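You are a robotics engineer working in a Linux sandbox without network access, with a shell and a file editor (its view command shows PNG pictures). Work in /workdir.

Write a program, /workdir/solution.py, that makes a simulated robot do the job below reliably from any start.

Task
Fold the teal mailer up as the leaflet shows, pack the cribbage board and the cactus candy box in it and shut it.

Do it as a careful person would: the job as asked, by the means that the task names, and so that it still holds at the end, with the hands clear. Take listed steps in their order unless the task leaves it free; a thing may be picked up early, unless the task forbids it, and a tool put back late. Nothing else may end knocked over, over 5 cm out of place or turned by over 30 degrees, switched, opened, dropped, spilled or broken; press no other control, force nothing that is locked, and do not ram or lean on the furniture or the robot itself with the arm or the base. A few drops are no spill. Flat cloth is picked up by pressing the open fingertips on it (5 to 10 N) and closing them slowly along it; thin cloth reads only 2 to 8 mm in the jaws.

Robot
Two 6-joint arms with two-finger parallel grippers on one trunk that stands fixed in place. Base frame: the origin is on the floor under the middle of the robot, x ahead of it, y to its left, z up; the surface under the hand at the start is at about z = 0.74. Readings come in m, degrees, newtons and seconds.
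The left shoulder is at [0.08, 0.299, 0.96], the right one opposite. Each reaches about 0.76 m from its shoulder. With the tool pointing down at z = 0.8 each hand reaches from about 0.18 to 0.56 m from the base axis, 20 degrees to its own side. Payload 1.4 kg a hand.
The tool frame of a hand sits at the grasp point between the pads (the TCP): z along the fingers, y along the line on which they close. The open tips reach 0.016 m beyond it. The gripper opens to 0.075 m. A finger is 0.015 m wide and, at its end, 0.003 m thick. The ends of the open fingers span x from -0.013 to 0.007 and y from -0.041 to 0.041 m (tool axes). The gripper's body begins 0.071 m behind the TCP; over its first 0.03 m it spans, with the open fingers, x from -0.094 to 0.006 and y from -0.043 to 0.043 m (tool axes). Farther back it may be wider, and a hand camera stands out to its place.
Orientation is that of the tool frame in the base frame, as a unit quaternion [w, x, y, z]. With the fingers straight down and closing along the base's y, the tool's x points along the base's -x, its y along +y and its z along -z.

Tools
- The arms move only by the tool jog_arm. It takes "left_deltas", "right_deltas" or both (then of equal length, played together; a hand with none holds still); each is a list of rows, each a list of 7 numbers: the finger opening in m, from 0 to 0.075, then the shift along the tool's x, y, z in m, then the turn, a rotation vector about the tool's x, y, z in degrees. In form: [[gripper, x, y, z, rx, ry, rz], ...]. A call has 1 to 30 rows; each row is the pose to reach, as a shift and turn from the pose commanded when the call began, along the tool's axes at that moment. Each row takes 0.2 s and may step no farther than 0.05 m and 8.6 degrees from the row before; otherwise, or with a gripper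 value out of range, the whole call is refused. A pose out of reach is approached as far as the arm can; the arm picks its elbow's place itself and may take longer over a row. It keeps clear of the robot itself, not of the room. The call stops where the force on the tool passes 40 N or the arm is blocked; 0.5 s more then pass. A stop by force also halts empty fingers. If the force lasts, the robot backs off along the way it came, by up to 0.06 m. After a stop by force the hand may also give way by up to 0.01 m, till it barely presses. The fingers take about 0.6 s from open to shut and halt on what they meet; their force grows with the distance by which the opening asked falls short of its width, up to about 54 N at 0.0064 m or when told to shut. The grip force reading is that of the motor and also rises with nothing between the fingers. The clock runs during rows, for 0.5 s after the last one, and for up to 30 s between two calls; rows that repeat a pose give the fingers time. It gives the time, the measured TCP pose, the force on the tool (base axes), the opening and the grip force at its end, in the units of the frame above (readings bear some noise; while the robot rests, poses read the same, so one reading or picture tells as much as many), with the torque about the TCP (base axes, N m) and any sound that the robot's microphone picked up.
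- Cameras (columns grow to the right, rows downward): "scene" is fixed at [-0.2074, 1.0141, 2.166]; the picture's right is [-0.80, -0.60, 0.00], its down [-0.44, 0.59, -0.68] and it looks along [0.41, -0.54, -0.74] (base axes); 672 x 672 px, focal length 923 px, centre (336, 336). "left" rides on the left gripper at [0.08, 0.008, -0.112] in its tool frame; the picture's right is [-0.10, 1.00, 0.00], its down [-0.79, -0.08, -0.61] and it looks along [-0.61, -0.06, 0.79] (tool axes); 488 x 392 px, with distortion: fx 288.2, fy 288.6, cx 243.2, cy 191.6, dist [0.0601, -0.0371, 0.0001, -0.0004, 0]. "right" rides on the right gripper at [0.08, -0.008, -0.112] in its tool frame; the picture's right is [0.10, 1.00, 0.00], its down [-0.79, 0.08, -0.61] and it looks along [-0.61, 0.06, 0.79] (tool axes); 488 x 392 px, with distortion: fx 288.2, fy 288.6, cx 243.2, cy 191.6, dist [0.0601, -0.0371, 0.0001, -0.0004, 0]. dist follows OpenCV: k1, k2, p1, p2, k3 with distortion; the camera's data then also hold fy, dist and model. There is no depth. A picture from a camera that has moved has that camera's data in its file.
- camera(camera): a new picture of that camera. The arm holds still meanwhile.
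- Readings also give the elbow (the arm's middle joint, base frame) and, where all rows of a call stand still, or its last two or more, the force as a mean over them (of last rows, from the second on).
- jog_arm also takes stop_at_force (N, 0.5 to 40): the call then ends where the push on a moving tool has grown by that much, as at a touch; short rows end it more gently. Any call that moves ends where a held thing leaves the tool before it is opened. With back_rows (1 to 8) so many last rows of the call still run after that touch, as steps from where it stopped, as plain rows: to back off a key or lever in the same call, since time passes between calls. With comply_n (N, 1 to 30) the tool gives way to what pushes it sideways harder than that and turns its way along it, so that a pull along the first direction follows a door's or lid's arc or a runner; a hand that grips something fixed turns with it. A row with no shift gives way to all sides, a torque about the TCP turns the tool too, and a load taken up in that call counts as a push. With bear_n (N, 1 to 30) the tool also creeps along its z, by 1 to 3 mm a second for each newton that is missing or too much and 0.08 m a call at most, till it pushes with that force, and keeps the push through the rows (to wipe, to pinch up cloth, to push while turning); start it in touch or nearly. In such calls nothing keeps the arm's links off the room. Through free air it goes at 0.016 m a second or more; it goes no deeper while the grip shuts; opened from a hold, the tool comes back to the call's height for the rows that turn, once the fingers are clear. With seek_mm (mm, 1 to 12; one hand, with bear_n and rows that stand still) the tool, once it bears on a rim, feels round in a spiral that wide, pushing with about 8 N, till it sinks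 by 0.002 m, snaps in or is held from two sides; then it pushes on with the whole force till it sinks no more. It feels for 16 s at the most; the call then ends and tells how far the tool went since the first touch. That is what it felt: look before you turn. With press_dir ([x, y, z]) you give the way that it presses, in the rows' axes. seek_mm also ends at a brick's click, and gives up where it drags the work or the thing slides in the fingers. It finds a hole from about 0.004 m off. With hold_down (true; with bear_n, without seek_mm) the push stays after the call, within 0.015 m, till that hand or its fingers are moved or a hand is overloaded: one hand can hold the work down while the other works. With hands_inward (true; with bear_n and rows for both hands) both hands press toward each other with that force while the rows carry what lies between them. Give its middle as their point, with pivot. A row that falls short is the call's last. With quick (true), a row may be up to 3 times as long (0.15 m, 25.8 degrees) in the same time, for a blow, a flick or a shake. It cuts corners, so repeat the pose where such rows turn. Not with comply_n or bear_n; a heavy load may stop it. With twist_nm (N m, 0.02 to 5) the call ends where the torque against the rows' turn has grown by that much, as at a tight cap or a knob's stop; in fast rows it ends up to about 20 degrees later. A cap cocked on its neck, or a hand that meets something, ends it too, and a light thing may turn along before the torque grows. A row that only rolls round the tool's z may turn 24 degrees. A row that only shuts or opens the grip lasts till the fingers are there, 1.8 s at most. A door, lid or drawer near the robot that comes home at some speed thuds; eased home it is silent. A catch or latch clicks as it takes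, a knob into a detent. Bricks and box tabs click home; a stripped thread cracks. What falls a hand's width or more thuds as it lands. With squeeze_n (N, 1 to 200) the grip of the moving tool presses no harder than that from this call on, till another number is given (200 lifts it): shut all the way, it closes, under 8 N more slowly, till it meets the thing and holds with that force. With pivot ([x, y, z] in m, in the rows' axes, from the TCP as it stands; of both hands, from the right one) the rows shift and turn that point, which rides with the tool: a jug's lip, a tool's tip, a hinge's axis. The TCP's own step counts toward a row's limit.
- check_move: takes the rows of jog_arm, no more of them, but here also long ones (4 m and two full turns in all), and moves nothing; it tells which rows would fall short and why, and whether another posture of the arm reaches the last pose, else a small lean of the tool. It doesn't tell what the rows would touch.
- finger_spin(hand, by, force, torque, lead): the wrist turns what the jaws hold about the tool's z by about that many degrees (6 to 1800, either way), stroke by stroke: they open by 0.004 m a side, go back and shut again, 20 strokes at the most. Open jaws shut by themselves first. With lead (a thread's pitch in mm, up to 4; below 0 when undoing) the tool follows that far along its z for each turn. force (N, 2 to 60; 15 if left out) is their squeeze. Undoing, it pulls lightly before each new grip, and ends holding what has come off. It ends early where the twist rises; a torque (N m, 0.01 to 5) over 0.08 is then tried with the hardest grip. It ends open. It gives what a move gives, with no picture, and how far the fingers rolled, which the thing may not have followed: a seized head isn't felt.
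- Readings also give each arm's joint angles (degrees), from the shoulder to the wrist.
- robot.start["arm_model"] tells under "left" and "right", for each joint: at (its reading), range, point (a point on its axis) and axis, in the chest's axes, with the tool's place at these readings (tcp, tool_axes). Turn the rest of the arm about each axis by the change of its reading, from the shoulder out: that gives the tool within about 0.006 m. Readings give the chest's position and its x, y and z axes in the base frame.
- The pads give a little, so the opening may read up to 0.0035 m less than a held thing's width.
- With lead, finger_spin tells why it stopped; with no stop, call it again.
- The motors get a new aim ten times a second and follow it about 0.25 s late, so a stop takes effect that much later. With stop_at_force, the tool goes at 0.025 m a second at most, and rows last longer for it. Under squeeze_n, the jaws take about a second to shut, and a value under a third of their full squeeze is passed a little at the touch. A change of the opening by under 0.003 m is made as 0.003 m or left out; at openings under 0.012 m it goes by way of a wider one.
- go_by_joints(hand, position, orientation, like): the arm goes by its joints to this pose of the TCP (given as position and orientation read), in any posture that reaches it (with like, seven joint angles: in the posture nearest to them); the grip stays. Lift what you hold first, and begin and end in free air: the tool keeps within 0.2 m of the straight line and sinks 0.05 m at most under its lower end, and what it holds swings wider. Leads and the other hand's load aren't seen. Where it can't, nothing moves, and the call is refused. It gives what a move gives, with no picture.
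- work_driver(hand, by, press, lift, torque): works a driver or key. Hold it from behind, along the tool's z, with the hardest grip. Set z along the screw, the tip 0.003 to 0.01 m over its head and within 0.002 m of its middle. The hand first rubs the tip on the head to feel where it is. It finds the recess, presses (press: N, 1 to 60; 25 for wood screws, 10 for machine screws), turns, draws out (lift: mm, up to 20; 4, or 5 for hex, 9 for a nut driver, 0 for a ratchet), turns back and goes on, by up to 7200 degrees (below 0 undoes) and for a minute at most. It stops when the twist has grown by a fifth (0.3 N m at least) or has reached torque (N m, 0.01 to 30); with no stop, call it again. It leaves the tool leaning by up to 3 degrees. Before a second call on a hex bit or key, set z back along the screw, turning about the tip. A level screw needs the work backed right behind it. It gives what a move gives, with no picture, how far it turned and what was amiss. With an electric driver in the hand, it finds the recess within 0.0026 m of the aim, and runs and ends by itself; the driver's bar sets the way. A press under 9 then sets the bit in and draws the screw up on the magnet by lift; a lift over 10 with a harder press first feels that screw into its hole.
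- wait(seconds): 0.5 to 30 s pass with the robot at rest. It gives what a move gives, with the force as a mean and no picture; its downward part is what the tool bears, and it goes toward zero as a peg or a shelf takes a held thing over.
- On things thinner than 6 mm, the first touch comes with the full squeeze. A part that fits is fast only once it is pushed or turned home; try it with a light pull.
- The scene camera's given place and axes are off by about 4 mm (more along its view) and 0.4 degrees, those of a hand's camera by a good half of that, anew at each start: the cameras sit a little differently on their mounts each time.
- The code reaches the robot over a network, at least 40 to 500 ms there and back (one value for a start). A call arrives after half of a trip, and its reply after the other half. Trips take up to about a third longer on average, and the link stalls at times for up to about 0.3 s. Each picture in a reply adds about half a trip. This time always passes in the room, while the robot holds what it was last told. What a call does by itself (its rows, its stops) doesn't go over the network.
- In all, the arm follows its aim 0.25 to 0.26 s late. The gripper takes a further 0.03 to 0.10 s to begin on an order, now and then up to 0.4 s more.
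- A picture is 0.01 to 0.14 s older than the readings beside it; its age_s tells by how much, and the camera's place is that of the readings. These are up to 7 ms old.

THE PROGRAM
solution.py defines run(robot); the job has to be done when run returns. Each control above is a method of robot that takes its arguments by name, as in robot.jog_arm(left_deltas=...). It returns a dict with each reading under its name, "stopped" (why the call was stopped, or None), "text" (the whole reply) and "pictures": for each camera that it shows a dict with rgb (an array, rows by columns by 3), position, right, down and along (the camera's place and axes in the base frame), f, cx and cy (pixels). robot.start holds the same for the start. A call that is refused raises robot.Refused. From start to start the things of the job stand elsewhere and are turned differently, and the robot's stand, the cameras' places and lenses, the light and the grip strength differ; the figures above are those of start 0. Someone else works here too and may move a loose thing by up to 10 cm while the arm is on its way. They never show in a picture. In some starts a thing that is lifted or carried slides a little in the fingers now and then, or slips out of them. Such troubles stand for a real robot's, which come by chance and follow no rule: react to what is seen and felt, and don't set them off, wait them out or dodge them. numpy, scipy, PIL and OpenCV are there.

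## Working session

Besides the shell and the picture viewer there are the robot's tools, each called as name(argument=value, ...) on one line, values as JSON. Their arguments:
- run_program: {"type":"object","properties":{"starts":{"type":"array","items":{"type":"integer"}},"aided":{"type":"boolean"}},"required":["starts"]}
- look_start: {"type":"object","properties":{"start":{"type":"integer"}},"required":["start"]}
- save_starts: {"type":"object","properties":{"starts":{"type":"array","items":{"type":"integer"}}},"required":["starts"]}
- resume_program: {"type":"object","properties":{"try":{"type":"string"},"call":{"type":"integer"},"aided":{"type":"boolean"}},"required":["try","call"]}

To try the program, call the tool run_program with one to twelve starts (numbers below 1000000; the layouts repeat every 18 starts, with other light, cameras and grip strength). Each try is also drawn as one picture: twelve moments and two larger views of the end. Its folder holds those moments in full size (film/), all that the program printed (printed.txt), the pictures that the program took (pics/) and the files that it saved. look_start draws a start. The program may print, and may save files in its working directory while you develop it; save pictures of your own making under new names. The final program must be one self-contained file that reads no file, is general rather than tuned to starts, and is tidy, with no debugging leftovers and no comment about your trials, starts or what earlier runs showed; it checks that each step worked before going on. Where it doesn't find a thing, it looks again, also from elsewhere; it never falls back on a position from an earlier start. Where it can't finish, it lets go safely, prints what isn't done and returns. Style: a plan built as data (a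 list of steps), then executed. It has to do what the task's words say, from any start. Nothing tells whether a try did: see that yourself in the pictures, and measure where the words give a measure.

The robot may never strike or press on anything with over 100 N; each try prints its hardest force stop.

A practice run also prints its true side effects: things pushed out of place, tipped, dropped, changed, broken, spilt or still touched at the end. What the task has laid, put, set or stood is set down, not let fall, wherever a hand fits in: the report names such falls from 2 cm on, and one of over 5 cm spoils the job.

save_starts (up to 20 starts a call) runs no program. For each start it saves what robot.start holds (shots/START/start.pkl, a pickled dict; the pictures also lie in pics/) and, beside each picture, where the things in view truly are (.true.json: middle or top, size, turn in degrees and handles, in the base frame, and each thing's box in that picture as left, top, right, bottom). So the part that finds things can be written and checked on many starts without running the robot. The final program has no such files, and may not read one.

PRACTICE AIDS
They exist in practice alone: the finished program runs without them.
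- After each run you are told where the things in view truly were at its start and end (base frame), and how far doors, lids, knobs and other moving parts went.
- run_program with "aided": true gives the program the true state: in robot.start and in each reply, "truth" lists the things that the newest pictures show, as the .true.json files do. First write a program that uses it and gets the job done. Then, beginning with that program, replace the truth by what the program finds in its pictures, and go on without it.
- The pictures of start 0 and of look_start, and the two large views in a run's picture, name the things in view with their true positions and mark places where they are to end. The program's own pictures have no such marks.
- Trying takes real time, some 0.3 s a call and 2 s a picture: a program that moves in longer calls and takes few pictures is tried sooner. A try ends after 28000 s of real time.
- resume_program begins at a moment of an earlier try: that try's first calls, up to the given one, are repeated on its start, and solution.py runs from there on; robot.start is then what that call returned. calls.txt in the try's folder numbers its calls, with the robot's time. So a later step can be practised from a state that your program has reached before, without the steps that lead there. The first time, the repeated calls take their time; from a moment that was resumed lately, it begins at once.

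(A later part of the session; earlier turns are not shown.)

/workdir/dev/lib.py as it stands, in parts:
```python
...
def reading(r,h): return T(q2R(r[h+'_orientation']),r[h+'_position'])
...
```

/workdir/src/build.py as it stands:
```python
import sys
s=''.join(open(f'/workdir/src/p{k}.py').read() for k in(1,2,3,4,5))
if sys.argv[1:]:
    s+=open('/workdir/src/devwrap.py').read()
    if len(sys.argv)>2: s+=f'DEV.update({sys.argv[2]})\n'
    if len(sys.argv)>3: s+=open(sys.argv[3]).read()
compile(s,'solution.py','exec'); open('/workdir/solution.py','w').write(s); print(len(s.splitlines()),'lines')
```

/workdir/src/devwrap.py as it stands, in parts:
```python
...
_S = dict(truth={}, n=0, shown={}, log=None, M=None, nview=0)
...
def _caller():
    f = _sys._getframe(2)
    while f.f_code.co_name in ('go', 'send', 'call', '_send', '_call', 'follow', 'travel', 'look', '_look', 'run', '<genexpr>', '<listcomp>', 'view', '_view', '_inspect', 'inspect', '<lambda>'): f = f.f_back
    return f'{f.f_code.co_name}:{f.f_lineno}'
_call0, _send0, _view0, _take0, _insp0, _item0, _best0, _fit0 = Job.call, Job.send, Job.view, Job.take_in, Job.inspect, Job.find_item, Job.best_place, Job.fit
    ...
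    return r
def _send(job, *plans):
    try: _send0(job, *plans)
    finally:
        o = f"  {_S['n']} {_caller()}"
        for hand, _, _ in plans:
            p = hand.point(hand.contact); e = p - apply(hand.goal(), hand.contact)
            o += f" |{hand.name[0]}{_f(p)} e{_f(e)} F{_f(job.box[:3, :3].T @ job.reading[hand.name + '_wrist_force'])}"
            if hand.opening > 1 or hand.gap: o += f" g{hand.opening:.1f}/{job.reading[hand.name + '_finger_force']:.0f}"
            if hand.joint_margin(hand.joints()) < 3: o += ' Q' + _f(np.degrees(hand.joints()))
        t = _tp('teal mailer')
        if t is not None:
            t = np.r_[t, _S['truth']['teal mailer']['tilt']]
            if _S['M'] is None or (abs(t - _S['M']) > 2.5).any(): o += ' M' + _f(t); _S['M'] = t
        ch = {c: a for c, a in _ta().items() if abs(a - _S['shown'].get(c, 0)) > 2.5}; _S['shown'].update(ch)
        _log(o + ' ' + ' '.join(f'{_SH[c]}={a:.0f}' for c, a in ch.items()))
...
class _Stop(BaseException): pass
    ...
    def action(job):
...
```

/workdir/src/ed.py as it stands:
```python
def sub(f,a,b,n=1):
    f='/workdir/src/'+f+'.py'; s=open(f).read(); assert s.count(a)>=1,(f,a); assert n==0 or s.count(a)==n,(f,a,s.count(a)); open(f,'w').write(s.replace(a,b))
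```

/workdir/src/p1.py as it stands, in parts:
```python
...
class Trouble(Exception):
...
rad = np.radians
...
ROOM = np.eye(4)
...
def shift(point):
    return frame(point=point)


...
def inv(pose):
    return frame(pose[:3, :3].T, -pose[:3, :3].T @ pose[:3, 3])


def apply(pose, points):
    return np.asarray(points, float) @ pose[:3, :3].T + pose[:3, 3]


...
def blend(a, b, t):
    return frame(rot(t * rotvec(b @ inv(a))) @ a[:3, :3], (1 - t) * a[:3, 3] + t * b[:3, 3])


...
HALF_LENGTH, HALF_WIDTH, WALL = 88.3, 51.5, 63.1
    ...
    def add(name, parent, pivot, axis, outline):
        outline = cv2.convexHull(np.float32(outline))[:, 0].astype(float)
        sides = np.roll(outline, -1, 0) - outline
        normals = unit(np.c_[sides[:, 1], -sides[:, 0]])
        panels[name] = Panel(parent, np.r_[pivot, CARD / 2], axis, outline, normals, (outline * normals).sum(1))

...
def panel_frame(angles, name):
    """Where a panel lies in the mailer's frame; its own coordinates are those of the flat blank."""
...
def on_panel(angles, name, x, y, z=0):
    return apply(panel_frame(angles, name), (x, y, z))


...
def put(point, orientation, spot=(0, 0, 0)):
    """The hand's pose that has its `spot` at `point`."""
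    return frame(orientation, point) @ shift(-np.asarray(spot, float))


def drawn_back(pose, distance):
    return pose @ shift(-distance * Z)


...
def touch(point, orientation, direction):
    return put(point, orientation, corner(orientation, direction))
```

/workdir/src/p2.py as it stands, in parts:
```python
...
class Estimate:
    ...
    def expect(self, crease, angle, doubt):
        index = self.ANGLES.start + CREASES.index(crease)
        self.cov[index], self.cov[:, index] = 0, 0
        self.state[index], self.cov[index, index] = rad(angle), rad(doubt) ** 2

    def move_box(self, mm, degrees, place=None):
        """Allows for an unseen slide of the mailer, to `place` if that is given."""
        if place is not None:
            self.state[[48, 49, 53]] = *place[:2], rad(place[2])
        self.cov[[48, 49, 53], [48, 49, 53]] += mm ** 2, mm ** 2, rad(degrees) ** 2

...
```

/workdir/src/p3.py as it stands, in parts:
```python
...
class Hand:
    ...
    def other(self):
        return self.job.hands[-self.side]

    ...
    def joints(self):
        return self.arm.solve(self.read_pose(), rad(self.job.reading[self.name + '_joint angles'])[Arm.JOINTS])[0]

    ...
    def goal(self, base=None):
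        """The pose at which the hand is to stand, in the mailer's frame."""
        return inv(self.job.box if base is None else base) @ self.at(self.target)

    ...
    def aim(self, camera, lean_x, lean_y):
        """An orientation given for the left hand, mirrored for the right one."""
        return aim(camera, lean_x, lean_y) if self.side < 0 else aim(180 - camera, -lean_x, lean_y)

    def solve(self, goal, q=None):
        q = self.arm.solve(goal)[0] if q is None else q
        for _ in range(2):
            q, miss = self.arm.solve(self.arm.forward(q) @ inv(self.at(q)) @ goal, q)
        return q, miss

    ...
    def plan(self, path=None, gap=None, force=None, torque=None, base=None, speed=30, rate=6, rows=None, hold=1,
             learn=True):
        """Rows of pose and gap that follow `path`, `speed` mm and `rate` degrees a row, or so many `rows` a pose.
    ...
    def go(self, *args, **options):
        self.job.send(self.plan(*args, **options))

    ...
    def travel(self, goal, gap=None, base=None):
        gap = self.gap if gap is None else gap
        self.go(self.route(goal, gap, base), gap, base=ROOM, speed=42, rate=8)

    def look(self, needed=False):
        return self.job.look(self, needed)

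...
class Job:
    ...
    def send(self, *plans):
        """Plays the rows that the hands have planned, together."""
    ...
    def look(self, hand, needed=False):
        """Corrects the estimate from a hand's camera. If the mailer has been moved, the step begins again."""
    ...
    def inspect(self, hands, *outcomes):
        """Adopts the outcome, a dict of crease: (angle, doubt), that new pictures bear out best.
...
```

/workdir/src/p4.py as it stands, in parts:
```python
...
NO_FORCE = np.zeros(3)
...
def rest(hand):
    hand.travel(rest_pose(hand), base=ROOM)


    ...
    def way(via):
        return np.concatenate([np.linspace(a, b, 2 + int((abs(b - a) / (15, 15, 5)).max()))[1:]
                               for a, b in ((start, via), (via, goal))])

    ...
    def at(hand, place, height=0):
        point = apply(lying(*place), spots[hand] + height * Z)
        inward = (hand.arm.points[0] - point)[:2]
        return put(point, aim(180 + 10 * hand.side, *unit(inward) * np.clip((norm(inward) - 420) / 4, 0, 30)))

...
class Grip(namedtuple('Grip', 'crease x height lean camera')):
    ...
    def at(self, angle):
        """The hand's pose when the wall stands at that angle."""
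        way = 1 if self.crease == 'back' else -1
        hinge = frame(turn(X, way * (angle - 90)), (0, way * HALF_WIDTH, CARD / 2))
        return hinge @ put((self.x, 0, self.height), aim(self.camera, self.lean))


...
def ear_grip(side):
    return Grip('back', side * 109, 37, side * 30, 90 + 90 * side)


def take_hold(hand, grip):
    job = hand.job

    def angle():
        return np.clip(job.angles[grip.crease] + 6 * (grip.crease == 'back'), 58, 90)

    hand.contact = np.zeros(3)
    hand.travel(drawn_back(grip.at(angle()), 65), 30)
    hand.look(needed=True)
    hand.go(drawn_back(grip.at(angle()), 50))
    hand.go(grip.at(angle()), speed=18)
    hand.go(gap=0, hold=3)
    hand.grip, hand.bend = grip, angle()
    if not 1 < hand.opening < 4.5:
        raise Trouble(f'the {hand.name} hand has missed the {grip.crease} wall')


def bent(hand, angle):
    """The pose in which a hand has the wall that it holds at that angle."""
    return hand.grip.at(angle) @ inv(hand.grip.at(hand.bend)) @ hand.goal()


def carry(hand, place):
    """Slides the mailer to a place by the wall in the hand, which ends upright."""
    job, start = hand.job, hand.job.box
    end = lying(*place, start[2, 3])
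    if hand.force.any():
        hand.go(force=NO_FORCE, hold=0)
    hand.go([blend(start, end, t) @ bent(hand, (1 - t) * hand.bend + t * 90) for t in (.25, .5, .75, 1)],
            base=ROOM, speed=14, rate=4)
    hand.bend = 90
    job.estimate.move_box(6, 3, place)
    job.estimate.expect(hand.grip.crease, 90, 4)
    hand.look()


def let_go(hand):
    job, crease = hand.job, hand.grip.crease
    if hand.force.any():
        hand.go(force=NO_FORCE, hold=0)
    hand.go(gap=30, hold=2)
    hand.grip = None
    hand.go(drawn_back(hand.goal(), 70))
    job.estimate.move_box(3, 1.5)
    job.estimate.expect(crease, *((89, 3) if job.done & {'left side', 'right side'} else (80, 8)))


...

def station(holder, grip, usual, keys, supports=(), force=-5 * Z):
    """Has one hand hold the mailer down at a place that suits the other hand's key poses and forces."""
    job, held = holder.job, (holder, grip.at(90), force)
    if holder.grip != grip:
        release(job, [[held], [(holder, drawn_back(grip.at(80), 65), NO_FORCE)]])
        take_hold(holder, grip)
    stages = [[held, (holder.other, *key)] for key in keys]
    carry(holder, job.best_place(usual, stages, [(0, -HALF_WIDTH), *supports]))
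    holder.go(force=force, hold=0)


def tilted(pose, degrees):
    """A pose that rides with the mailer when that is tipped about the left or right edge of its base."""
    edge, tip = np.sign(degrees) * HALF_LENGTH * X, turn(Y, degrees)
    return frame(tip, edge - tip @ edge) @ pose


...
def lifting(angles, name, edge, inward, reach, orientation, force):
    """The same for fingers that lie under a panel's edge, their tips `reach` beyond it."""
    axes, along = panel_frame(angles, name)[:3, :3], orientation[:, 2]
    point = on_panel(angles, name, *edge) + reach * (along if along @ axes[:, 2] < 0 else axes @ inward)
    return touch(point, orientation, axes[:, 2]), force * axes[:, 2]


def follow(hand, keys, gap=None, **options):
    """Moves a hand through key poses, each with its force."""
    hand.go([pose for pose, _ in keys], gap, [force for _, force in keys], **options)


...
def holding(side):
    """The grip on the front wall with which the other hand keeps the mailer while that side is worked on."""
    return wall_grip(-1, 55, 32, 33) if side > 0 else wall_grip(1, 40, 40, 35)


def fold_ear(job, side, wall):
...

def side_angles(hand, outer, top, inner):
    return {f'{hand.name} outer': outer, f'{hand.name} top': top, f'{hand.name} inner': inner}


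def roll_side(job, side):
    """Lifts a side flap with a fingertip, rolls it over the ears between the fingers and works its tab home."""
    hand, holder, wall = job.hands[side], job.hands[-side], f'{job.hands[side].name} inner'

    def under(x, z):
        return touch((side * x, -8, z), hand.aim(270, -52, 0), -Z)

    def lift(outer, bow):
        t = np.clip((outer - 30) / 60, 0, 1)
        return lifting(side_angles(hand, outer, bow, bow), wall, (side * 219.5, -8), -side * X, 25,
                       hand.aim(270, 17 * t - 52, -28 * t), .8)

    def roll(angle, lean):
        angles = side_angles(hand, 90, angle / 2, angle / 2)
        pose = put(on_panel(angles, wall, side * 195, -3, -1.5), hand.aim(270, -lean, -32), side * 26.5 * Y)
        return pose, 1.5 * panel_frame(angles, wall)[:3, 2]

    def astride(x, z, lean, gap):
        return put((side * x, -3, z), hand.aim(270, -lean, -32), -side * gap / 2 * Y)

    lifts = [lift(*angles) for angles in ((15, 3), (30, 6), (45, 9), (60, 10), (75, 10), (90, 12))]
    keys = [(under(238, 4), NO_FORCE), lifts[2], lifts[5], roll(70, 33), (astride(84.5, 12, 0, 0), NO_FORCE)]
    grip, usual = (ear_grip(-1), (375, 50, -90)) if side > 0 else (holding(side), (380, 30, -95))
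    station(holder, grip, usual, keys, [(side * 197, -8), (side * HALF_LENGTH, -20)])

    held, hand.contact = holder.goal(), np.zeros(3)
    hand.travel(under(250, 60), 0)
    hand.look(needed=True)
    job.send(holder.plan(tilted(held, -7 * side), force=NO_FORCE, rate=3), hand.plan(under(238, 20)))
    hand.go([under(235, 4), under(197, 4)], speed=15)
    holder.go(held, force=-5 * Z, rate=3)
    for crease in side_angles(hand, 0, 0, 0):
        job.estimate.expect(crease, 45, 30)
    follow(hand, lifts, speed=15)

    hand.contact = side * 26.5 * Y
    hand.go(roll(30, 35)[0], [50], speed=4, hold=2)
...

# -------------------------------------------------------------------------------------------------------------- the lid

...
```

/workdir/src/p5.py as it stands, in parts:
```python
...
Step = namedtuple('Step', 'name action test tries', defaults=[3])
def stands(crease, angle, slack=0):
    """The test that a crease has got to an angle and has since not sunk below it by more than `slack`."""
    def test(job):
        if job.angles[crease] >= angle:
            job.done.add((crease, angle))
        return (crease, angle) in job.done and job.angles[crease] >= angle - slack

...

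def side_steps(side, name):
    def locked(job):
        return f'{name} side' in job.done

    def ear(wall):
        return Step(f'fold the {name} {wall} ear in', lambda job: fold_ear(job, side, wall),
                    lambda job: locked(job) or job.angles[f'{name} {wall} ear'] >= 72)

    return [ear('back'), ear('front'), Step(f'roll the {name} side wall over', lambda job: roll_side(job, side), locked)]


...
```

```bash
cd /workdir && python3 - <<'E'
exec(open('src/ed.py').read())
s=open('src/p4.py').read()
a=s.index("def side_angles("); b=s.index("# -------------------------------------------------------------------------------------------------------------- the lid")
s=s[:a]+'''def side_angles(hand, outer, top, inner):
    return {f'{hand.name} outer': outer, f'{hand.name} top': top, f'{hand.name} inner': inner}


def expect_side(hand, *beliefs):
    for crease, belief in side_angles(hand, *beliefs).items():
        hand.job.estimate.expect(crease, *belief)


def under_side(hand, x, z):
    return touch((hand.side * x, -8, z), hand.aim(270, -52, 0), -Z)


def lifting_side(hand, outer, bow):
    t = np.clip((outer - 30) / 60, 0, 1)
    return lifting(side_angles(hand, outer, bow, bow), f'{hand.name} inner', (hand.side * 219.5, -8), -hand.side * X,
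                   25, hand.aim(270, 17 * t - 52, -28 * t), .8)


def rolling_side(hand, angle, lean):
    """The pose and the force of the inner finger on the inner wall, when that is bent by an angle in all."""
    angles, wall = side_angles(hand, 90, angle / 2, angle / 2), f'{hand.name} inner'
    pose = put(on_panel(angles, wall, hand.side * 195, -3, -1.5), hand.aim(270, -lean, -32), hand.side * 26.5 * Y)
    return pose, 1.5 * panel_frame(angles, wall)[:3, 2]


def astride(hand, x, z, lean, gap):
    """The pose with the outer fingertip at x and z, and the other one toward the middle of the mailer."""
    return put((hand.side * x, -3, z), hand.aim(270, -lean, -32), -hand.side * gap / 2 * Y)


def raise_flat_side(hand):
    """The other hand tips the mailer, so that a fingertip gets under the side flap and sweeps it up and over."""
    job, holder, held = hand.job, hand.other, hand.other.goal()
    hand.travel(under_side(hand, 250, 60), 0)
    hand.look(needed=True)
    job.send(holder.plan(tilted(held, -7 * hand.side), force=NO_FORCE, rate=3), hand.plan(under_side(hand, 238, 20)))
    hand.go([under_side(hand, 235, 4), under_side(hand, 197, 4)], speed=15)
    holder.go(held, force=-5 * Z, rate=3)
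    expect_side(hand, *[(45, 30)] * 3)
    follow(hand, [lifting_side(hand, outer, min(outer / 5, 11)) for outer in range(15, 91, 15)], speed=15)
    hand.contact = hand.side * 26.5 * Y
    hand.go(rolling_side(hand, 30, 35)[0], [50], speed=4, hold=2)
    follow(hand, [rolling_side(hand, *key) for key in ((50, 35), (70, 33), (90, 25))], speed=10)


def raise_bent_side(hand):
    """The outer finger pushes a side flap that has sprung back upright again."""
    start = astride(hand, 102 + 36 / np.tan(rad(hand.job.angles[f'{hand.name} outer'])), 36, 35, 65)
    hand.travel(drawn_back(start, 70), 65)
    hand.look(needed=True)
    expect_side(hand, *[(60, 30)] * 3)
    hand.go([drawn_back(start, 50), start, astride(hand, 90.5, 40, 35, 65)], speed=10)


def right_back_wall(hand):
    """The hand changes over to the back wall and holds it upright, so that its ear does not stick up."""
    let_go(hand)
    take_hold(hand, ear_grip(hand.side))
    hand.go(bent(hand, 91), rate=4)
    hand.bend = 91
    hand.go(force=-5 * Z, hold=0)
    hand.job.estimate.expect('back', 90, 4)


def roll_side(job, side):
    """Rolls a side flap over the ears between the fingers and works its tab into the slot."""
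    hand, holder, first = job.hands[side], job.hands[-side], not is_locked(job, -side)
    keys = [(under_side(hand, 238, 4), NO_FORCE), lifting_side(hand, 45, 9), lifting_side(hand, 90, 11),
            rolling_side(hand, 70, 33), (astride(hand, 84.5, 12, 0, 0), NO_FORCE)]
    station(holder, holding(side), (375, 50, -90) if side > 0 else (380, 30, -95), keys,
            [(side * 197, -8), (side * HALF_LENGTH, -20)], [[(holder, ear_grip(-side).at(90), -5 * Z)]] * first)
    hand.contact = np.zeros(3)
    (raise_flat_side if job.angles[f'{hand.name} outer'] < 30 else raise_bent_side)(hand)
    hand.contact = side * 26.5 * Y
    for z, lean in ((40, 15), (28, 6), (20, 0)):
        hand.go(astride(hand, 90.5, z, lean, 50), [50], -1.5 * Z, speed=10)
    hand.contact, job.sounds = np.zeros(3), ''
    hand.go([astride(hand, 90.5, 20, 0, gap) for gap in (42, 34)], (42, 34), NO_FORCE, speed=3, hold=3)
    expect_side(hand, (90, 5), (85, 10), (68, 10))
    if first:
        right_back_wall(holder)
    job.estimate.move_box(4, 2)
    hand.look()
    for gaps in ((26, 18), (13,)):
        hand.go([astride(hand, 90.5, 20, 0, gap) for gap in gaps], gaps, speed=3, hold=3)
    hand.go(gap=9.5, hold=5)
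    hand.go([astride(hand, 84.5, z, lean, 0) for z, lean in ((20, -4), (16, 4), (12, 0))], speed=3, rate=2)
    hand.go(gap=26, hold=2)
    hand.go(shift(75 * Z) @ hand.goal())
    inspect_side(hand)


def press_tab(job, side):
    """Presses on the top of a side wall whose tab is in its slot, until it clicks."""
    hand, job.sounds = job.hands[side], ''

    def over(z):
        return put((side * 82.5, 0, z), hand.aim(180, 0, -20))

    hand.contact = np.zeros(3)
    hand.travel(over(100), 0)
    hand.look(needed=True)
    hand.go(over(80))
    hand.go(over(68), speed=6, hold=0, learn=False)
    for force in (10, 16):
        if 'click' not in job.sounds:
            hand.go(force=-force * Z, hold=2)
    hand.go(over(100), force=NO_FORCE)
    inspect_side(hand)


def inspect_side(hand):
    """Notes the click of a tab, and looks at how the side wall stands."""
    job, states = hand.job, [((90, 3), (75, 10), (105, 10)), ((52, 10), (50, 10), (62, 12)), ((20, 12), (3, 5), (3, 5))]
    if 'click' in job.sounds:
        job.done.add(f'{hand.name} side')
        states = [((90, 2), (87, 2), (92, 2))]
    expect_side(hand, *states[0])
    hand.go(drawn_back(hand.goal(), 40))
    job.inspect((hand, hand.other, None), *(side_angles(hand, *state) for state in states))
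    rest(hand)


def is_locked(job, side):
    return f'{job.hands[side].name} side' in job.done


def is_rolled(job, side):
    outer, top, inner = (job.angles[crease] for crease in side_angles(job.hands[side], 0, 0, 0))
    return is_locked(job, side) or outer > 78 and top + inner > 160


'''+s[b:]
open('src/p4.py','w').write(s)
sub('p4','''def station(holder, grip, usual, keys, supports=(), force=-5 * Z):
    """Has one hand hold the mailer down at a place that suits the other hand's key poses and forces."""
    job, held = holder.job, (holder, grip.at(90), force)
''','''def station(holder, grip, usual, keys, supports=(), stages=()):
    """Has one hand hold the mailer down at a place that suits the other hand's key poses and forces."""
    job, held = holder.job, (holder, grip.at(90), -5 * Z)
''')
sub('p4','''    stages = [[held, (holder.other, *key)] for key in keys]
''','''    stages = [*stages, *([held, (holder.other, *key)] for key in keys)]
''')
sub('p4',"    holder.go(force=force, hold=0)\n","    holder.go(force=-5 * Z, hold=0)\n")
sub('p4',"if job.done & {'left side', 'right side'} else","if is_locked(job, 1) else")
s=open('src/p5.py').read()
a=s.index("def side_steps("); b=s.index("ITEMS = ")
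s=s[:a]+'''def side_step(words, side, action, test):
    return Step(words, lambda job: action(job, side), lambda job: test(job, side), 4)


def side_steps(side, name):
    def ear(wall):
        folded = stands(f'{name} {wall} ear', 76, 8)
        return Step(f'fold the {name} {wall} ear in', lambda job: fold_ear(job, side, wall),
                    lambda job: is_rolled(job, side) or folded(job))

    return [ear('back'), ear('front'), side_step(f'roll the {name} side wall over', side, roll_side, is_rolled),
            side_step(f'press the {name} tab home', side, press_tab, is_locked)]


'''+s[b:]
open('src/p5.py','w').write(s)
E
python3 src/build.py dev "stop='pack the crib',halt=1"
```

```text
2325 lines
```

resume_program(try="098_start11", call=223, aided=true)

```text
start 11: the program ran to its end; ended at 726 s after 179 calls; force stops 0; side effects: none; picture: runs/099_start11/film.png
truly, at the start (base frame, m): teal mailer middle [0.408, 0.015, 0.741], turned -99.0 degrees; cribbage board middle [0.529, 0.264, 0.748], turned 51.0 degrees; teal mailer inside top [0.412, 0.014, 0.743], turned -99.0 degrees; cactus candy box middle [0.23, -0.163, 0.749], turned 91.0 degrees; teal mailer right front ear middle [0.31, -0.079, 0.741], turned to -0.0 degrees (shut 90.0, open 0.0); teal mailer right outer wall middle [0.389, -0.104, 0.741], turned to -0.0 degrees (shut 90.0, open 0.0); teal mailer right wall top middle [0.383, -0.138, 0.741], turned to -0.0 degrees (shut 90.0, open 0.0); teal mailer right inner wall middle [0.378, -0.172, 0.741], turned to -0.0 degrees (shut 90.0, open 0.0); teal mailer front wall middle [0.326, 0.028, 0.741], turned to 0.0 degrees (shut 90.0, open 0.0); teal mailer right back ear middle [0.471, -0.104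, 0.741], turned to 0.0 degrees (shut 90.0, open 0.0); teal mailer back wall middle [0.49, 0.001, 0.741], turned to -0.0 degrees (shut 90.0, open 0.0); teal mailer left front ear middle [0.344, 0.134, 0.741], turned to -0.0 degrees (shut 90.0, open 0.0); teal mailer right lid wing middle [0.554, -0.11, 0.741], turned to 0.0 degrees (shut 90.0, open 0.0); teal mailer left outer wall middle [0.427, 0.133, 0.741], turned to -0.0 degrees (shut 90.0, open 0.0); teal mailer lid middle [0.57, -0.011, 0.741], turned to -0.0 degrees (shut 90.0, open 0.0); teal mailer left back ear middle [0.505, 0.108, 0.741], turned to 0.0 degrees (shut 90.0, open 0.0)
truly, at the end (base frame, m): teal mailer middle [0.37, 0.047, 0.741], turned -88.0 degrees; cribbage board middle [0.325, 0.404, 0.748], turned 30.0 degrees; cactus candy box middle [0.327, -0.413, 0.749], turned 0.0 degrees; teal mailer left inner wall middle [0.363, 0.236, 0.742], turned to 0.1 degrees (shut 90.0, open 0.0); teal mailer left front ear middle [0.311, 0.152, 0.771], turned to -0.8 degrees (shut 90.0, open 0.0); teal mailer left wall top middle [0.365, 0.202, 0.742], turned to 0.6 degrees (shut 90.0, open 0.0); teal mailer left lid wing middle [0.442, 0.15, 0.852], turned to 0.9 degrees (shut 90.0, open 0.0); teal mailer left outer wall middle [0.366, 0.167, 0.742], turned to 0.3 degrees (shut 90.0, open 0.0); teal mailer left back ear middle [0.424, 0.157, 0.771], turned to 1.2 degrees (shut 90.0, open 0.0); teal mailer right wall top middle [0.375, -0.081, 0.794], turned to 37.4 degrees (shut 90.0, open 0.0); teal mailer right inner wall middle [0.374, -0.052, 0.807], turned to 72.4 degrees (shut 90.0, open 0.0); teal mailer tuck flap middle [0.463, 0.051, 0.928], turned to -0.0 degrees (shut 90.0, open 0.0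); teal mailer front wall middle [0.315, 0.045, 0.772], turned to 82.3 degrees (shut 90.0, open 0.0); teal mailer lid middle [0.446, 0.05, 0.852], turned to -0.3 degrees (shut 90.0, open 0.0); teal mailer right outer wall middle [0.375, -0.061, 0.766], turned to 51.1 degrees (shut 90.0, open 0.0); teal mailer right lid wing middle [0.45, -0.05, 0.852], turned to -0.6 degrees (shut 90.0, open 0.0)
truly, parts that move: teal mailer right front ear turns from 90 (shut) to 0 (open) degrees: -0 at the start, -1.1 to 155 on the way, 88.7 at the end; teal mailer right outer wall turns from 90 (shut) to 0 (open) degrees: -0 at the start, -0 to 90.4 on the way, 51.1 at the end; teal mailer right wall top turns from 90 (shut) to 0 (open) degrees: -0 at the start, -0 to 71.9 on the way, 37.4 at the end; teal mailer right inner wall turns from 90 (shut) to 0 (open) degrees: -0 at the start, -0 to 122.7 on the way, 72.4 at the end; teal mailer front wall turns from 90 (shut) to 0 (open) degrees: 0 at the start, 0 to 91.5 on the way, 82.3 at the end; teal mailer right back ear turns from 90 (shut) to 0 (open) degrees: 0 at the start, -1.1 to 147.2 on the way, 89.2 at the end; teal mailer back wall turns from 90 (shut) to 0 (open) degrees: -0 at the start, -0 to 92.7 on the way, 77.7 at the end; teal mailer left front ear turns from 90 (shut) to 0 (open) degrees: -0 at the start, -1.1 to -0 on the way, -0.8 at the end
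not done: roll the right side wall over
box[376 50 -89] err[6 3 -1] fr=81 ba=80 li=2 rfe=99(89) rbe=82(89) ro=49(51) rt=57(37) ri=56(72)
```

```bash
cd /workdir && grep -v "held thing" runs/099_start11/log.txt | cut -c1-200 | head -112
```

```text
resumed at 223 mismatch 0.0
# roll the right side wall over
== roll the right side wall over | call 223 t=409 real=0 cpu=1 | box[383 -29 -76] err[4 4 -0] fr=88 ba=67 rfe=90 rbe=87
    place [375 50 -90] usual (375, 50, -90) strain 0.00
  224 carry:1522 |l[-51 -52 37] e[1 1 2] F[-0 2 2] g2.5/53 M[379 -33 -76 0] fr=89 ba=68 rfe=91 rbe=86
  225 carry:1523 |l[-138 -31 38] e[5 -3 2] F[1 -0 1] g2.5/54 M[365 38 -91 1] 
  226 LOOK l 63/100 l[-5 4 -2] box[370 45 -91] err[5 7 0] fr=88 ba=68 rfe=91 rbe=83(86)
  227 station:1560 |l[-53 -51 35] e[4 -1 2] F[2 1 5] g2.5/53 
  228 raise_flat_side:1871 |r[248 -7 65] e[-0 1 3] F[0 0 2] 
  229 LOOK r 300/334 r[-2 7 -2] box[368 43 -92] err[4 5 0] fr=90 ba=67 lbe=-3(0) rfe=90 rbe=87
  230 raise_flat_side:1873 |l[-58 -51 44] e[3 -1 6] F[1 1 3] g2.5/53 |r[235 -8 24] e[-2 -0 2] F[-0 1 1] M[365 41 -92 7] lo=3 lt=4
  231 raise_flat_side:1874 |r[196 -12 4] e[1 -4 -2] F[-0 2 -0] 
  232 raise_flat_side:1875 |l[-60 -52 35] e[-3 -2 1] F[-4 -2 6] g2.5/53 M[365 47 -91 0] ro=8 rt=4 ri=4
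  233 raise_flat_side:1877 |r[82 -1 105] e[3 -0 -2] F[1 0 0] ro=87
  234 raise_flat_side:1879 |r[73 -3 104] e[2 0 -0] F[1 0 1] g49.8/0 rbe=90 ro=90 rt=10 ri=9
  235 raise_flat_side:1880 |r[49 -2 72] e[2 1 -1] F[3 -1 3] g49.8/0 rt=50 ri=37
  236 roll_side:1913 |r[38 -1 57] e[-3 5 4] F[1 -0 2] g50.1/1 rbe=95 rt=70
  237 roll_side:1913 |r[34 -0 38] e[-5 4 5] F[1 -0 3] g50.1/1 ri=55
  238 roll_side:1913 |r[34 -0 24] e[-5 3 4] F[1 0 2] g50.1/0 ri=68
  239 roll_side:1915 |r[70 1 22] e[-3 4 2] F[-1 1 -0] g32.8/1 rbe=91 rt=67 ri=87
  240 let_go:1534 |l[-57 -53 35] e[-0 -3 2] F[-2 -0 -0] g2.5/53 
  241 let_go:1535 |l[-55 -54 35] e[1 -4 2] F[-0 0 1] g30.5/0 fr=83 lt=1
  242 let_go:1537 |l[-92 -52 93] e[2 -2 1] F[0 0 -1] g30.5/0 
  244 take_hold:1502 |l[-141 81 92] e[0 3 1] F[1 -1 0] g30.5/0 
  245 LOOK l 122/133 l[7 3 -0] box[369 48 -91] err[4 1 0] fr=81 ba=67 lbe=-2 rfe=90 rbe=87 ro=90 rt=85(67) ri=68(88)
  246 take_hold:1504 |l[-134 73 72] e[0 -2 -6] F[0 2 -1] g30.5/0 
  247 take_hold:1505 |l[-109 63 43] e[0 1 6] F[0 0 0] g30.5/0 
  248 take_hold:1506 |l[-109 61 44] e[0 -1 7] F[-1 1 4] g2.2/53 M[361 46 -89 1] rt=63 ri=92
  249 right_back_wall:1896 |l[-110 56 57] e[-1 5 18] F[-1 4 9] g4.5/53 M[360 46 -89 8] rt=60 ri=98
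  250 right_back_wall:1898 |l[-111 56 54] e[-2 5 15] F[-1 2 10] g4.8/53 ba=71
  251 LOOK r 39/51 r[-1 -4 2] box[368 48 -87] err[8 2 2] fr=77(82) ba=90(71) lbe=-2 lo=-0(2) rfe=90 rbe=87 ro=91 rt=84(58) ri=67(99)
  252 roll_side:1922 |r[80 -5 21] e[-1 -2 1] F[-2 -1 2] g18.8/10 rt=56 ri=114
  254 roll_side:1922 |r[84 -5 20] e[-0 -2 -0] F[-1 -0 0] g12.3/9 lbe=-4 ri=122
  255 roll_side:1923 |r[85 -5 20] e[1 -2 -0] F[-1 -1 -0] g10.9/11 
  256 roll_side:1924 |r[84 -4 16] e[-1 -1 4] F[1 -2 3] g10.6/10 M[362 47 -87 5] 
  257 roll_side:1925 |r[78 -2 18] e[-6 1 6] F[-2 -2 2] g25.8/1 rt=46 ri=117
  258 roll_side:1926 |r[88 -5 80] e[4 -2 -7] F[1 1 -1] g25.5/1 M[368 44 -90 2] lbe=-2 ro=77 rt=38 ri=73
  259 inspect_side:1956 |r[84 -21 123] e[-0 3 2] F[-1 1 0] g25.5/0 ba=92 ro=52
  262 LOOK rls 221/331 l[-2 -10 0] r[1 -4 -3] box[374 47 -89] err[6 3 1] fr=81 ba=92 li=4(1) lbe=-5(-2) lo=-0(2) rfe=90 rbe=89 ro=51 rt=50(38) ri=62(73) rw=-10(1)
    inspect ro90>90 rt75>75 ri105>105 190/343 | ro52>50 rt50>50 ri62>62 219/330 | ro20>20 rt3>3 ri3>3 163/405
  263 rest:1200 |r[354 -90 191] e[-1 3 1] F[0 1 0] g25.5/0 rbe=88
# roll the right side wall over
== roll the right side wall over | call 263 t=482 real=88 cpu=11 | box[374 47 -89] err[7 4 1] fr=81 ba=92 li=4(1) lbe=-5(-2) lo=-0(2) rfe=90 rbe=89 ro=51 rt=50(38) ri=62(73) rw=-10(1)
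    place [350 20 -90] usual (350, 20, -90) strain 0.00
  264 carry:1522 |l[-106 51 44] e[2 3 5] F[-2 0 5] g2.0/54 
  265 carry:1523 |l[-80 38 43] e[-0 11 4] F[-2 2 6] g2.0/53 M[337 30 -102 2] lbe=10
  266 LOOK l 45/61 l[0 -12 0] box[341 32 -102] err[4 2 0] fr=81 ba=90(93) li=4(1) lbe=-5(10) lo=-0(2) rfe=90 rbe=89 ro=51 rt=50(38) ri=62(73) rw=-10(1)
  267 let_go:1535 |l[-109 43 37] e[-3 7 -2] F[-0 1 -0] g30.0/0 ba=81 lbe=2
  268 let_go:1537 |l[-142 32 90] e[-2 2 -10] F[1 0 -1] g30.0/0 M[331 31 -97 0] ba=78 lo=0
  269 LOOK l 146/148 l[4 19 1] box[336 34 -97] err[5 3 0] fr=81 ba=78 lbe=2 rfe=90 rbe=89 ro=51 rt=50(38) ri=61(73) rw=-10(-1)
  270 rest:1200 |l[-270 -80 190] e[-1 -2 -1] F[1 1 -1] g30.0/0 
  271 take_hold:1502 |l[-93 -69 77] e[-3 -4 -10] F[0 1 0] g30.0/0 
  272 LOOK l 90/141 l[1 -2 1] box[336 34 -97] err[5 3 -0] fr=84 ba=80 lbe=3 rfe=90 rbe=91(86) ro=50 rt=50(37) ri=62(72)
  273 take_hold:1504 |l[-79 -57 76] e[3 3 1] F[-1 -1 1] g30.0/0 
  274 take_hold:1505 |l[-57 -52 30] e[-2 3 -4] F[-1 -1 -0] g30.0/0 
  275 take_hold:1506 |l[-57 -51 30] e[-2 4 -3] F[-0 0 -0] g2.2/53 M[338 31 -97 0] 
    place [375 50 -90] usual (375, 50, -90) strain 0.00
  276 carry:1523 |l[-67 -17 42] e[2 5 8] F[-1 -2 0] g2.2/53 M[376 41 -90 6] 
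  277 LOOK l 47/93 l[-11 -8 -0] box[384 40 -89] err[8 -1 1] fr=90(83) ba=73(76) li=-2(1) lbe=3 rfe=90 rbe=91(86) ro=50 rt=50(37) ri=62(72)
  278 station:1560 |l[-67 -58 32] e[-1 1 -1] F[1 -1 1] g2.2/53 M[372 46 -90 1] fr=89 ba=74
  279 raise_bent_side:1886 |r[147 -46 102] e[3 -3 1] F[-1 1 1] g64.7/0 
  280 LOOK r 213/249 r[11 9 3] box[378 49 -90] err[6 3 0] fr=88 ba=73 li=2 lbe=3 lw=3 rfe=96(89) rbe=92(86) ro=48 rt=51(37) ri=59(72)
  281 raise_bent_side:1889 |r[69 -6 54] e[5 2 -3] F[2 -1 -0] g64.7/0 M[374 49 -89 1] ro=79
  282 roll_side:1913 |r[42 -9 48] e[1 -3 -4] F[2 -1 0] g50.1/0 ro=85 rt=43 ri=82
  283 roll_side:1913 |r[38 -8 29] e[-1 -3 -4] F[2 -2 1] g50.1/0 ri=93
  284 roll_side:1913 |r[39 -7 16] e[-0 -4 -4] F[2 -0 1] g50.1/0 ro=88
  285 roll_side:1915 |r[72 -5 15] e[-2 -2 -5] F[-1 0 -0] g33.9/1 rbe=91 rt=49 ri=107
  286 let_go:1534 |l[-60 -54 32] e[-3 1 -0] F[-2 -2 0] g2.2/53 
  287 let_go:1535 |l[-58 -53 33] e[-1 2 0] F[0 0 -0] g30.2/0 fr=83
  288 let_go:1537 |l[-92 -54 100] e[3 1 9] F[0 2 0] g30.2/0 
  290 take_hold:1502 |l[-141 78 104] e[0 8 11] F[-1 -0 0] g30.2/0 
  291 LOOK l 96/97 l[3 3 -0] box[376 52 -89] err[3 1 -0] fr=81 ba=73 lbe=2 rfe=97(90) rbe=92(89) ro=90 rt=85(49) ri=68(106)
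  292 take_hold:1504 |l[-135 69 84] e[-1 3 4] F[-1 -0 0] g30.2/0 
  293 take_hold:1505 |l[-111 56 30] e[-2 -3 -8] F[-1 -0 -0] g30.2/0 
  294 take_hold:1506 |l[-111 56 30] e[-2 -2 -8] F[0 1 1] g2.2/52 M[371 51 -88 0] ba=79
  295 right_back_wall:1896 |l[-111 52 35] e[-2 1 -3] F[-1 1 -0] g2.2/53 ba=87
  296 right_back_wall:1898 |l[-113 49 31] e[-4 -2 -7] F[-0 1 1] g2.2/52 ba=90 lbe=-2
  297 LOOK r 47/57 r[2 -0 -1] box[374 54 -88] err[4 2 -1] fr=80(82) ba=87(90) lbe=2(-2) rfe=97(89) rbe=92(89) ro=90 rt=85(51) ri=68(105)
  298 roll_side:1922 |r[80 -6 17] e[-1 -3 -3] F[-1 1 0] g19.0/1 rt=56 ri=113
  299 roll_side:1922 |r[84 -5 21] e[-0 -2 1] F[-0 -0 -0] g13.4/1 ri=117
  300 roll_side:1923 |r[85 -4 20] e[1 -1 0] F[-1 0 -1] g9.2/3 ro=90 rt=61
  301 roll_side:1924 |r[84 -2 19] e[-0 1 7] F[1 -1 1] g9.2/2 M[374 53 -87 0] 
  302 roll_side:1925 |r[78 2 20] e[-6 5 8] F[0 -1 0] g26.3/0 rt=56 ri=106
  303 roll_side:1926 |r[79 2 87] e[-6 5 -0] F[0 -0 -0] g26.3/0 M[370 53 -89 0] ro=52 rt=38 ri=73
  304 inspect_side:1956 |r[86 -24 121] e[1 1 0] F[-0 1 -0] g26.3/0 
  307 LOOK rls 301/364 l[1 -1 0] r[3 3 0] box[373 57 -89] err[3 4 0] fr=81 ba=89 li=3(0) lfe=-3 lw=2 rfe=98(89) rbe=92 ro=50 rt=51(38) ri=61(73)
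    inspect ro90>90 rt75>75 ri105>105 277/346 | ro52>50 rt50>51 ri62>60 301/364 | ro20>20 rt3>3 ri3>3 244/436
  308 rest:1200 |r[365 -89 191] e[-1 2 1] F[-0 0 -1] g26.3/0 
# roll the right side wall over
== roll the right side wall over | call 308 t=560 real=177 cpu=21 | box[373 57 -89] err[3 4 0] fr=81 ba=89 li=3(0) lfe=-3 lw=2 rfe=98(89) rbe=92 ro=50 rt=51(38) ri=61(73)
    place [350 20 -90] usual (350, 20, -90) strain 0.00
  309 carry:1522 |l[-107 53 32] e[-3 -2 -6] F[-0 2 -2] g2.2/53 M[367 52 -89 1] 
  310 carry:1523 |l[-69 30 33] e[-3 -3 -6] F[-0 1 -1] g2.2/52 M[338 19 -94 1] lbe=3
  311 LOOK l 46/46 l[-3 1 0] box[341 21 -94] err[3 3 0] fr=81 ba=90 li=3(0) lfe=-2 lbe=-1(3) lw=2 rfe=98(89) rbe=92 ro=50 rt=50(38) ri=61(72)
  312 let_go:1535 |l[-110 53 33] e[-2 -4 -6] F[0 0 0] g30.2/0 ba=78
  313 let_go:1537 |l[-140 52 99] e[2 -3 -1] F[1 1 -1] g30.2/0 
  314 LOOK l 126/151 l[2 0 0] box[342 22 -94] err[5 3 0] fr=81 ba=76 li=2 lfe=-2 rfe=98(89) rbe=92 ro=50 rt=50(38) ri=62(72)
  315 rest:1200 |l[-282 -69 190] e[2 0 -1] F[1 0 0] g30.2/0 
  316 take_hold:1502 |l[-94 -67 77] e[-4 -2 -10] F[-0 1 1] g30.2/0 
  317 LOOK l 93/145 l[2 1 -0] box[340 22 -94] err[3 3 -0] fr=86(82) ba=77 lfe=-2 rfe=98(89) rbe=96(89) ro=48(51) rt=50(37) ri=62(72)
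  318 take_hold:1504 |l[-82 -56 73] e[1 0 -2] F[0 -1 0] g30.2/0 
  319 take_hold:1505 |l[-58 -54 29] e[-3 0 -5] F[-0 -1 -0] g30.2/0 rbe=86
  320 take_hold:1506 |l[-58 -53 29] e[-3 1 -5] F[-0 -1 0] g2.2/53 fr=86
    place [375 50 -90] usual (375, 50, -90) strain 0.00
  321 carry:1523 |l[-79 -15 39] e[2 8 5] F[0 -2 0] g2.2/53 M[379 39 -90 6] fr=84 ba=75
  322 LOOK l 49/98 l[-12 -10 -0] box[386 39 -89] err[7 0 1] fr=90(84) ba=71(75) lfe=-2 rfe=98(89) rbe=97(86) ro=48(51) rt=50(37) ri=62(72)
  323 station:1560 |l[-67 -56 34] e[-0 5 0] F[-0 -0 1] g2.2/53 M[377 41 -90 3] fr=87
  324 raise_bent_side:1886 |r[148 -42 101] e[3 1 0] F[-0 1 -0] g65.2/0 
  325 LOOK r 190/250 r[6 2 1] box[384 43 -89] err[8 2 1] fr=90(87) ba=72(74) fl=4(-0) lfe=-2 rfe=99(89) rbe=95(86) ro=50 rt=51(37) ri=58(72)
  326 raise_bent_side:1889 |r[69 -7 55] e[5 1 -2] F[1 -1 0] g65.2/1 M[378 45 -90 1] ro=76
  327 roll_side:1913 |r[40 -11 51] e[-0 -4 -2] F[2 -1 1] g48.7/1 ro=85 ri=86
  328 roll_side:1913 |r[37 -9 31] e[-2 -4 -2] F[2 -2 0] g48.4/0 fr=90 ro=88 rt=46 ri=93
```

```bash
cd /workdir && python3 - <<'E'
exec(open('src/ed.py').read())
s=open('src/p4.py').read()
a=s.index("def right_back_wall("); b=s.index("def roll_side(")
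open('src/p4.py','w').write(s[:a]+s[b:])
sub('p4','''    """Rolls a side flap over the ears between the fingers and works its tab into the slot."""
    hand, holder, first = job.hands[side], job.hands[-side], not is_locked(job, -side)
''','''    """Rolls a side flap over the ears between the fingers and works its tab into the slot.

    Till one side is locked, the other hand has to keep the back wall upright, or its ear would be in the way.
    """
    hand, holder = job.hands[side], job.hands[-side]
''')
sub('p4','''    station(holder, holding(side), (375, 50, -90) if side > 0 else (380, 30, -95), keys,
            [(side * 197, -8), (side * HALF_LENGTH, -20)], [[(holder, ear_grip(-side).at(90), -5 * Z)]] * first)
''','''    grip, usual = (ear_grip(-1), (375, 50, -90)) if side > 0 else (holding(side), (380, 30, -95))
    station(holder, grip, usual, keys, [(side * 197, -8), (side * HALF_LENGTH, -20)])
''')
sub('p4','''    hand.contact = side * 26.5 * Y
    for z, lean in ((40, 15), (28, 6), (20, 0)):
''','''    hand.contact = side * 26.5 * Y
    look_at_side(hand, (90, 5), (60, 20), (35, 20))
    for z, lean in ((40, 15), (28, 6), (20, 0)):
''')
sub('p4','''    expect_side(hand, (90, 5), (85, 10), (68, 10))
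    if first:
        right_back_wall(holder)
    job.estimate.move_box(4, 2)
    hand.look()
''','''    look_at_side(hand, (90, 5), (85, 10), (68, 10))
''')
sub('p4','''def under_side(''','''def look_at_side(hand, *beliefs):
    expect_side(hand, *beliefs)
    hand.job.estimate.move_box(5, 3)
    hand.look()


def under_side(''')
sub('p4','''    job, holder, held = hand.job, hand.other, hand.other.goal()
    hand.travel(under_side(hand, 250, 60), 0)
    hand.look(needed=True)
''','''    job, holder = hand.job, hand.other
    hand.travel(under_side(hand, 250, 60), 0)
    hand.look(needed=True)
    held = holder.goal()
''')
sub('p4','''    hand.contact = hand.side * 26.5 * Y
    hand.go(rolling_side(hand, 30, 35)[0]''','''    look_at_side(hand, (90, 5), (10, 8), (10, 8))
    hand.contact = hand.side * 26.5 * Y
    hand.go(rolling_side(hand, 30, 35)[0]''')
sub('p4','''def station(holder, grip, usual, keys, supports=(), stages=()):''','''def station(holder, grip, usual, keys, supports=()):''')
sub('p4','''    stages = [*stages, *([held, (holder.other, *key)] for key in keys)]
''','''    stages = [[held, (holder.other, *key)] for key in keys]
''')
sub('p4',"    holder.go(force=-5 * Z, hold=0)\n\n\ndef tilted","    holder.go(force=-5 * Z, hold=0)\n\n\ndef tilted")
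sub('p4','''    hand.grip, hand.bend = grip, angle()
''','''    hand.grip, hand.bend = grip, angle()
    hand.contact = apply(inv(grip.at(90)), (np.clip(grip.x, -40, 40), grip.at(90)[1, 3], 0))
''')
sub('p4','''    if hand.force.any():
        hand.go(force=NO_FORCE, hold=0)
    hand.go([blend(start, end, t) @ bent(hand, (1 - t) * hand.bend + t * 90) for t in (.25, .5, .75, 1)],
            base=ROOM, speed=14, rate=4)
''','''    hand.go(force=-1.5 * Z, hold=0)
    hand.go([blend(start, end, t) @ bent(hand, (1 - t) * hand.bend + t * 90) for t in (.25, .5, .75, 1)],
            base=ROOM, speed=14, rate=4)
''')
sub('devwrap','''def _send(job, *plans):
    try: _send0(job, *plans)
''','''def _send(job, *plans):
    rec = {}
    for hand, rows, learn in plans:
        q = hand.joints(); qs = []
        for pose, _ in [(hand.sent, 0)] + rows: q = hand.arm.solve(pose, q)[0]; qs.append(q)
        rec[hand] = dict(side=hand.side, n=_S['n'], cmd=np.array(qs), q0=hand.joints(), target=hand.target, heading=hand.heading, sag=hand.sag, learn=learn, force=hand.force, grip=bool(hand.grip), load=bool(hand.load), who=_caller())
    try:
        _send0(job, *plans)
        with open('moves.pkl', 'ab') as f:
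            for hand, r in rec.items(): _pk.dump(dict(r, q=hand.joints(), n1=_S['n'], F=job.reading[hand.name + '_wrist_force'], T=job.reading[hand.name + '_torque']), f)
''')
E
python3 src/build.py dev "stop='pack the crib',halt=1"
```

```text
2331 lines
```

resume_program(try="098_start11", call=223, aided=true)

```text
start 11: the program ran to its end; ended at 641 s after 135 calls; force stops 0; side effects: prize box front is still touched; picture: runs/100_start11/film.png
truly, at the start (base frame, m): teal mailer middle [0.408, 0.015, 0.741], turned -99.0 degrees; cribbage board middle [0.529, 0.264, 0.748], turned 51.0 degrees; teal mailer inside top [0.412, 0.014, 0.743], turned -99.0 degrees; cactus candy box middle [0.23, -0.163, 0.749], turned 91.0 degrees; teal mailer right front ear middle [0.31, -0.079, 0.741], turned to -0.0 degrees (shut 90.0, open 0.0); teal mailer right outer wall middle [0.389, -0.104, 0.741], turned to -0.0 degrees (shut 90.0, open 0.0); teal mailer right wall top middle [0.383, -0.138, 0.741], turned to -0.0 degrees (shut 90.0, open 0.0); teal mailer right inner wall middle [0.378, -0.172, 0.741], turned to -0.0 degrees (shut 90.0, open 0.0); teal mailer front wall middle [0.326, 0.028, 0.741], turned to 0.0 degrees (shut 90.0, open 0.0); teal mailer right back ear middle [0.471, -0.104, 0.741], turned to 0.0 degrees (shut 90.0, open 0.0); teal mailer back wall middle [0.49, 0.001, 0.741], turned to -0.0 degrees (shut 90.0, open 0.0); teal mailer left front ear middle [0.344, 0.134, 0.741], turned to -0.0 degrees (shut 90.0, open 0.0); teal mailer right lid wing middle [0.554, -0.11, 0.741], turned to 0.0 degrees (shut 90.0, open 0.0); teal mailer left outer wall middle [0.427, 0.133, 0.741], turned to -0.0 degrees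 (shut 90.0, open 0.0); teal mailer lid middle [0.57, -0.011, 0.741], turned to -0.0 degrees (shut 90.0, open 0.0); teal mailer left back ear middle [0.505, 0.108, 0.741], turned to 0.0 degrees (shut 90.0, open 0.0)
truly, at the end (base frame, m): teal mailer middle [0.374, 0.032, 0.742], turned -94.0 degrees; cribbage board middle [0.325, 0.404, 0.748], turned 30.0 degrees; cactus candy box middle [0.327, -0.413, 0.749], turned 0.0 degrees; teal mailer front wall middle [0.322, 0.035, 0.773], turned to 90.2 degrees (shut 90.0, open 0.0); teal mailer right wall top middle [0.368, -0.053, 0.805], turned to 86.6 degrees (shut 90.0, open 0.0); teal mailer right inner wall middle [0.368, -0.05, 0.774], turned to 92.7 degrees (shut 90.0, open 0.0); teal mailer right outer wall middle [0.368, -0.057, 0.773], turned to 89.6 degrees (shut 90.0, open 0.0); teal mailer back wall middle [0.425, 0.028, 0.773], turned to 90.3 degrees (shut 90.0, open 0.0); teal mailer lid middle [0.424, 0.028, 0.855], turned to 0.0 degrees (shut 90.0, open 0.0); teal mailer right lid wing middle [0.417, -0.072, 0.854], turned to 1.1 degrees (shut 90.0, open 0.0); teal mailer left front ear middle [0.35, 0.119, 0.771], turned to 89.5 degrees (shut 90.0, open 0.0); teal mailer left inner wall middle [0.379, 0.113, 0.775], turned to 98.3 degrees (shut 90.0, open 0.0); teal mailer left wall top middle [0.379, 0.117, 0.805], turned to 81.0 degrees (shut 90.0, open 0.0); teal mailer left outer wall middle [0.379, 0.12, 0.773], turned to 89.6 degrees (shut 90.0, open 0.0); teal mailer left back ear middle [0.408, 0.115, 0.771], turned to 89.5 degrees (shut 90.0, open 0.0); teal mailer tuck flap middle [0.424, 0.028, 0.932], turned to -0.0 degrees (shut 90.0, open 0.0)
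truly, parts that move: teal mailer right front ear turns from 90 (shut) to 0 (open) degrees: -0 at the start, -0 to 91.1 on the way, 89.5 at the end; teal mailer right outer wall turns from 90 (shut) to 0 (open) degrees: -0 at the start, -0.1 to 90.4 on the way, 89.6 at the end; teal mailer right wall top turns from 90 (shut) to 0 (open) degrees: -0 at the start, -0 to 91.3 on the way, 86.6 at the end; teal mailer right inner wall turns from 90 (shut) to 0 (open) degrees: -0 at the start, -0 to 110 on the way, 92.7 at the end; teal mailer front wall turns from 90 (shut) to 0 (open) degrees: 0 at the start, 0 to 90.5 on the way, 90.2 at the end; teal mailer right back ear turns from 90 (shut) to 0 (open) degrees: 0 at the start, 0 to 90 on the way, 89.5 at the end; teal mailer back wall turns from 90 (shut) to 0 (open) degrees: -0 at the start, -0 to 90.7 on the way, 90.3 at the end; teal mailer left front ear turns from 90 (shut) to 0 (open) degrees: -0 at the start, -1.1 to 157 on the way, 89.5 at the end
stopped
box[376 36 -94] err[2 4 0] fr=89 ba=89 li=3(0) lfe=83(90) lbe=83(90) lo=89 lt=89(81) li=92(98) rfe=91 rbe=70(90) ro=90 rt=105(87) ri=82(93) rw=4(1)
```

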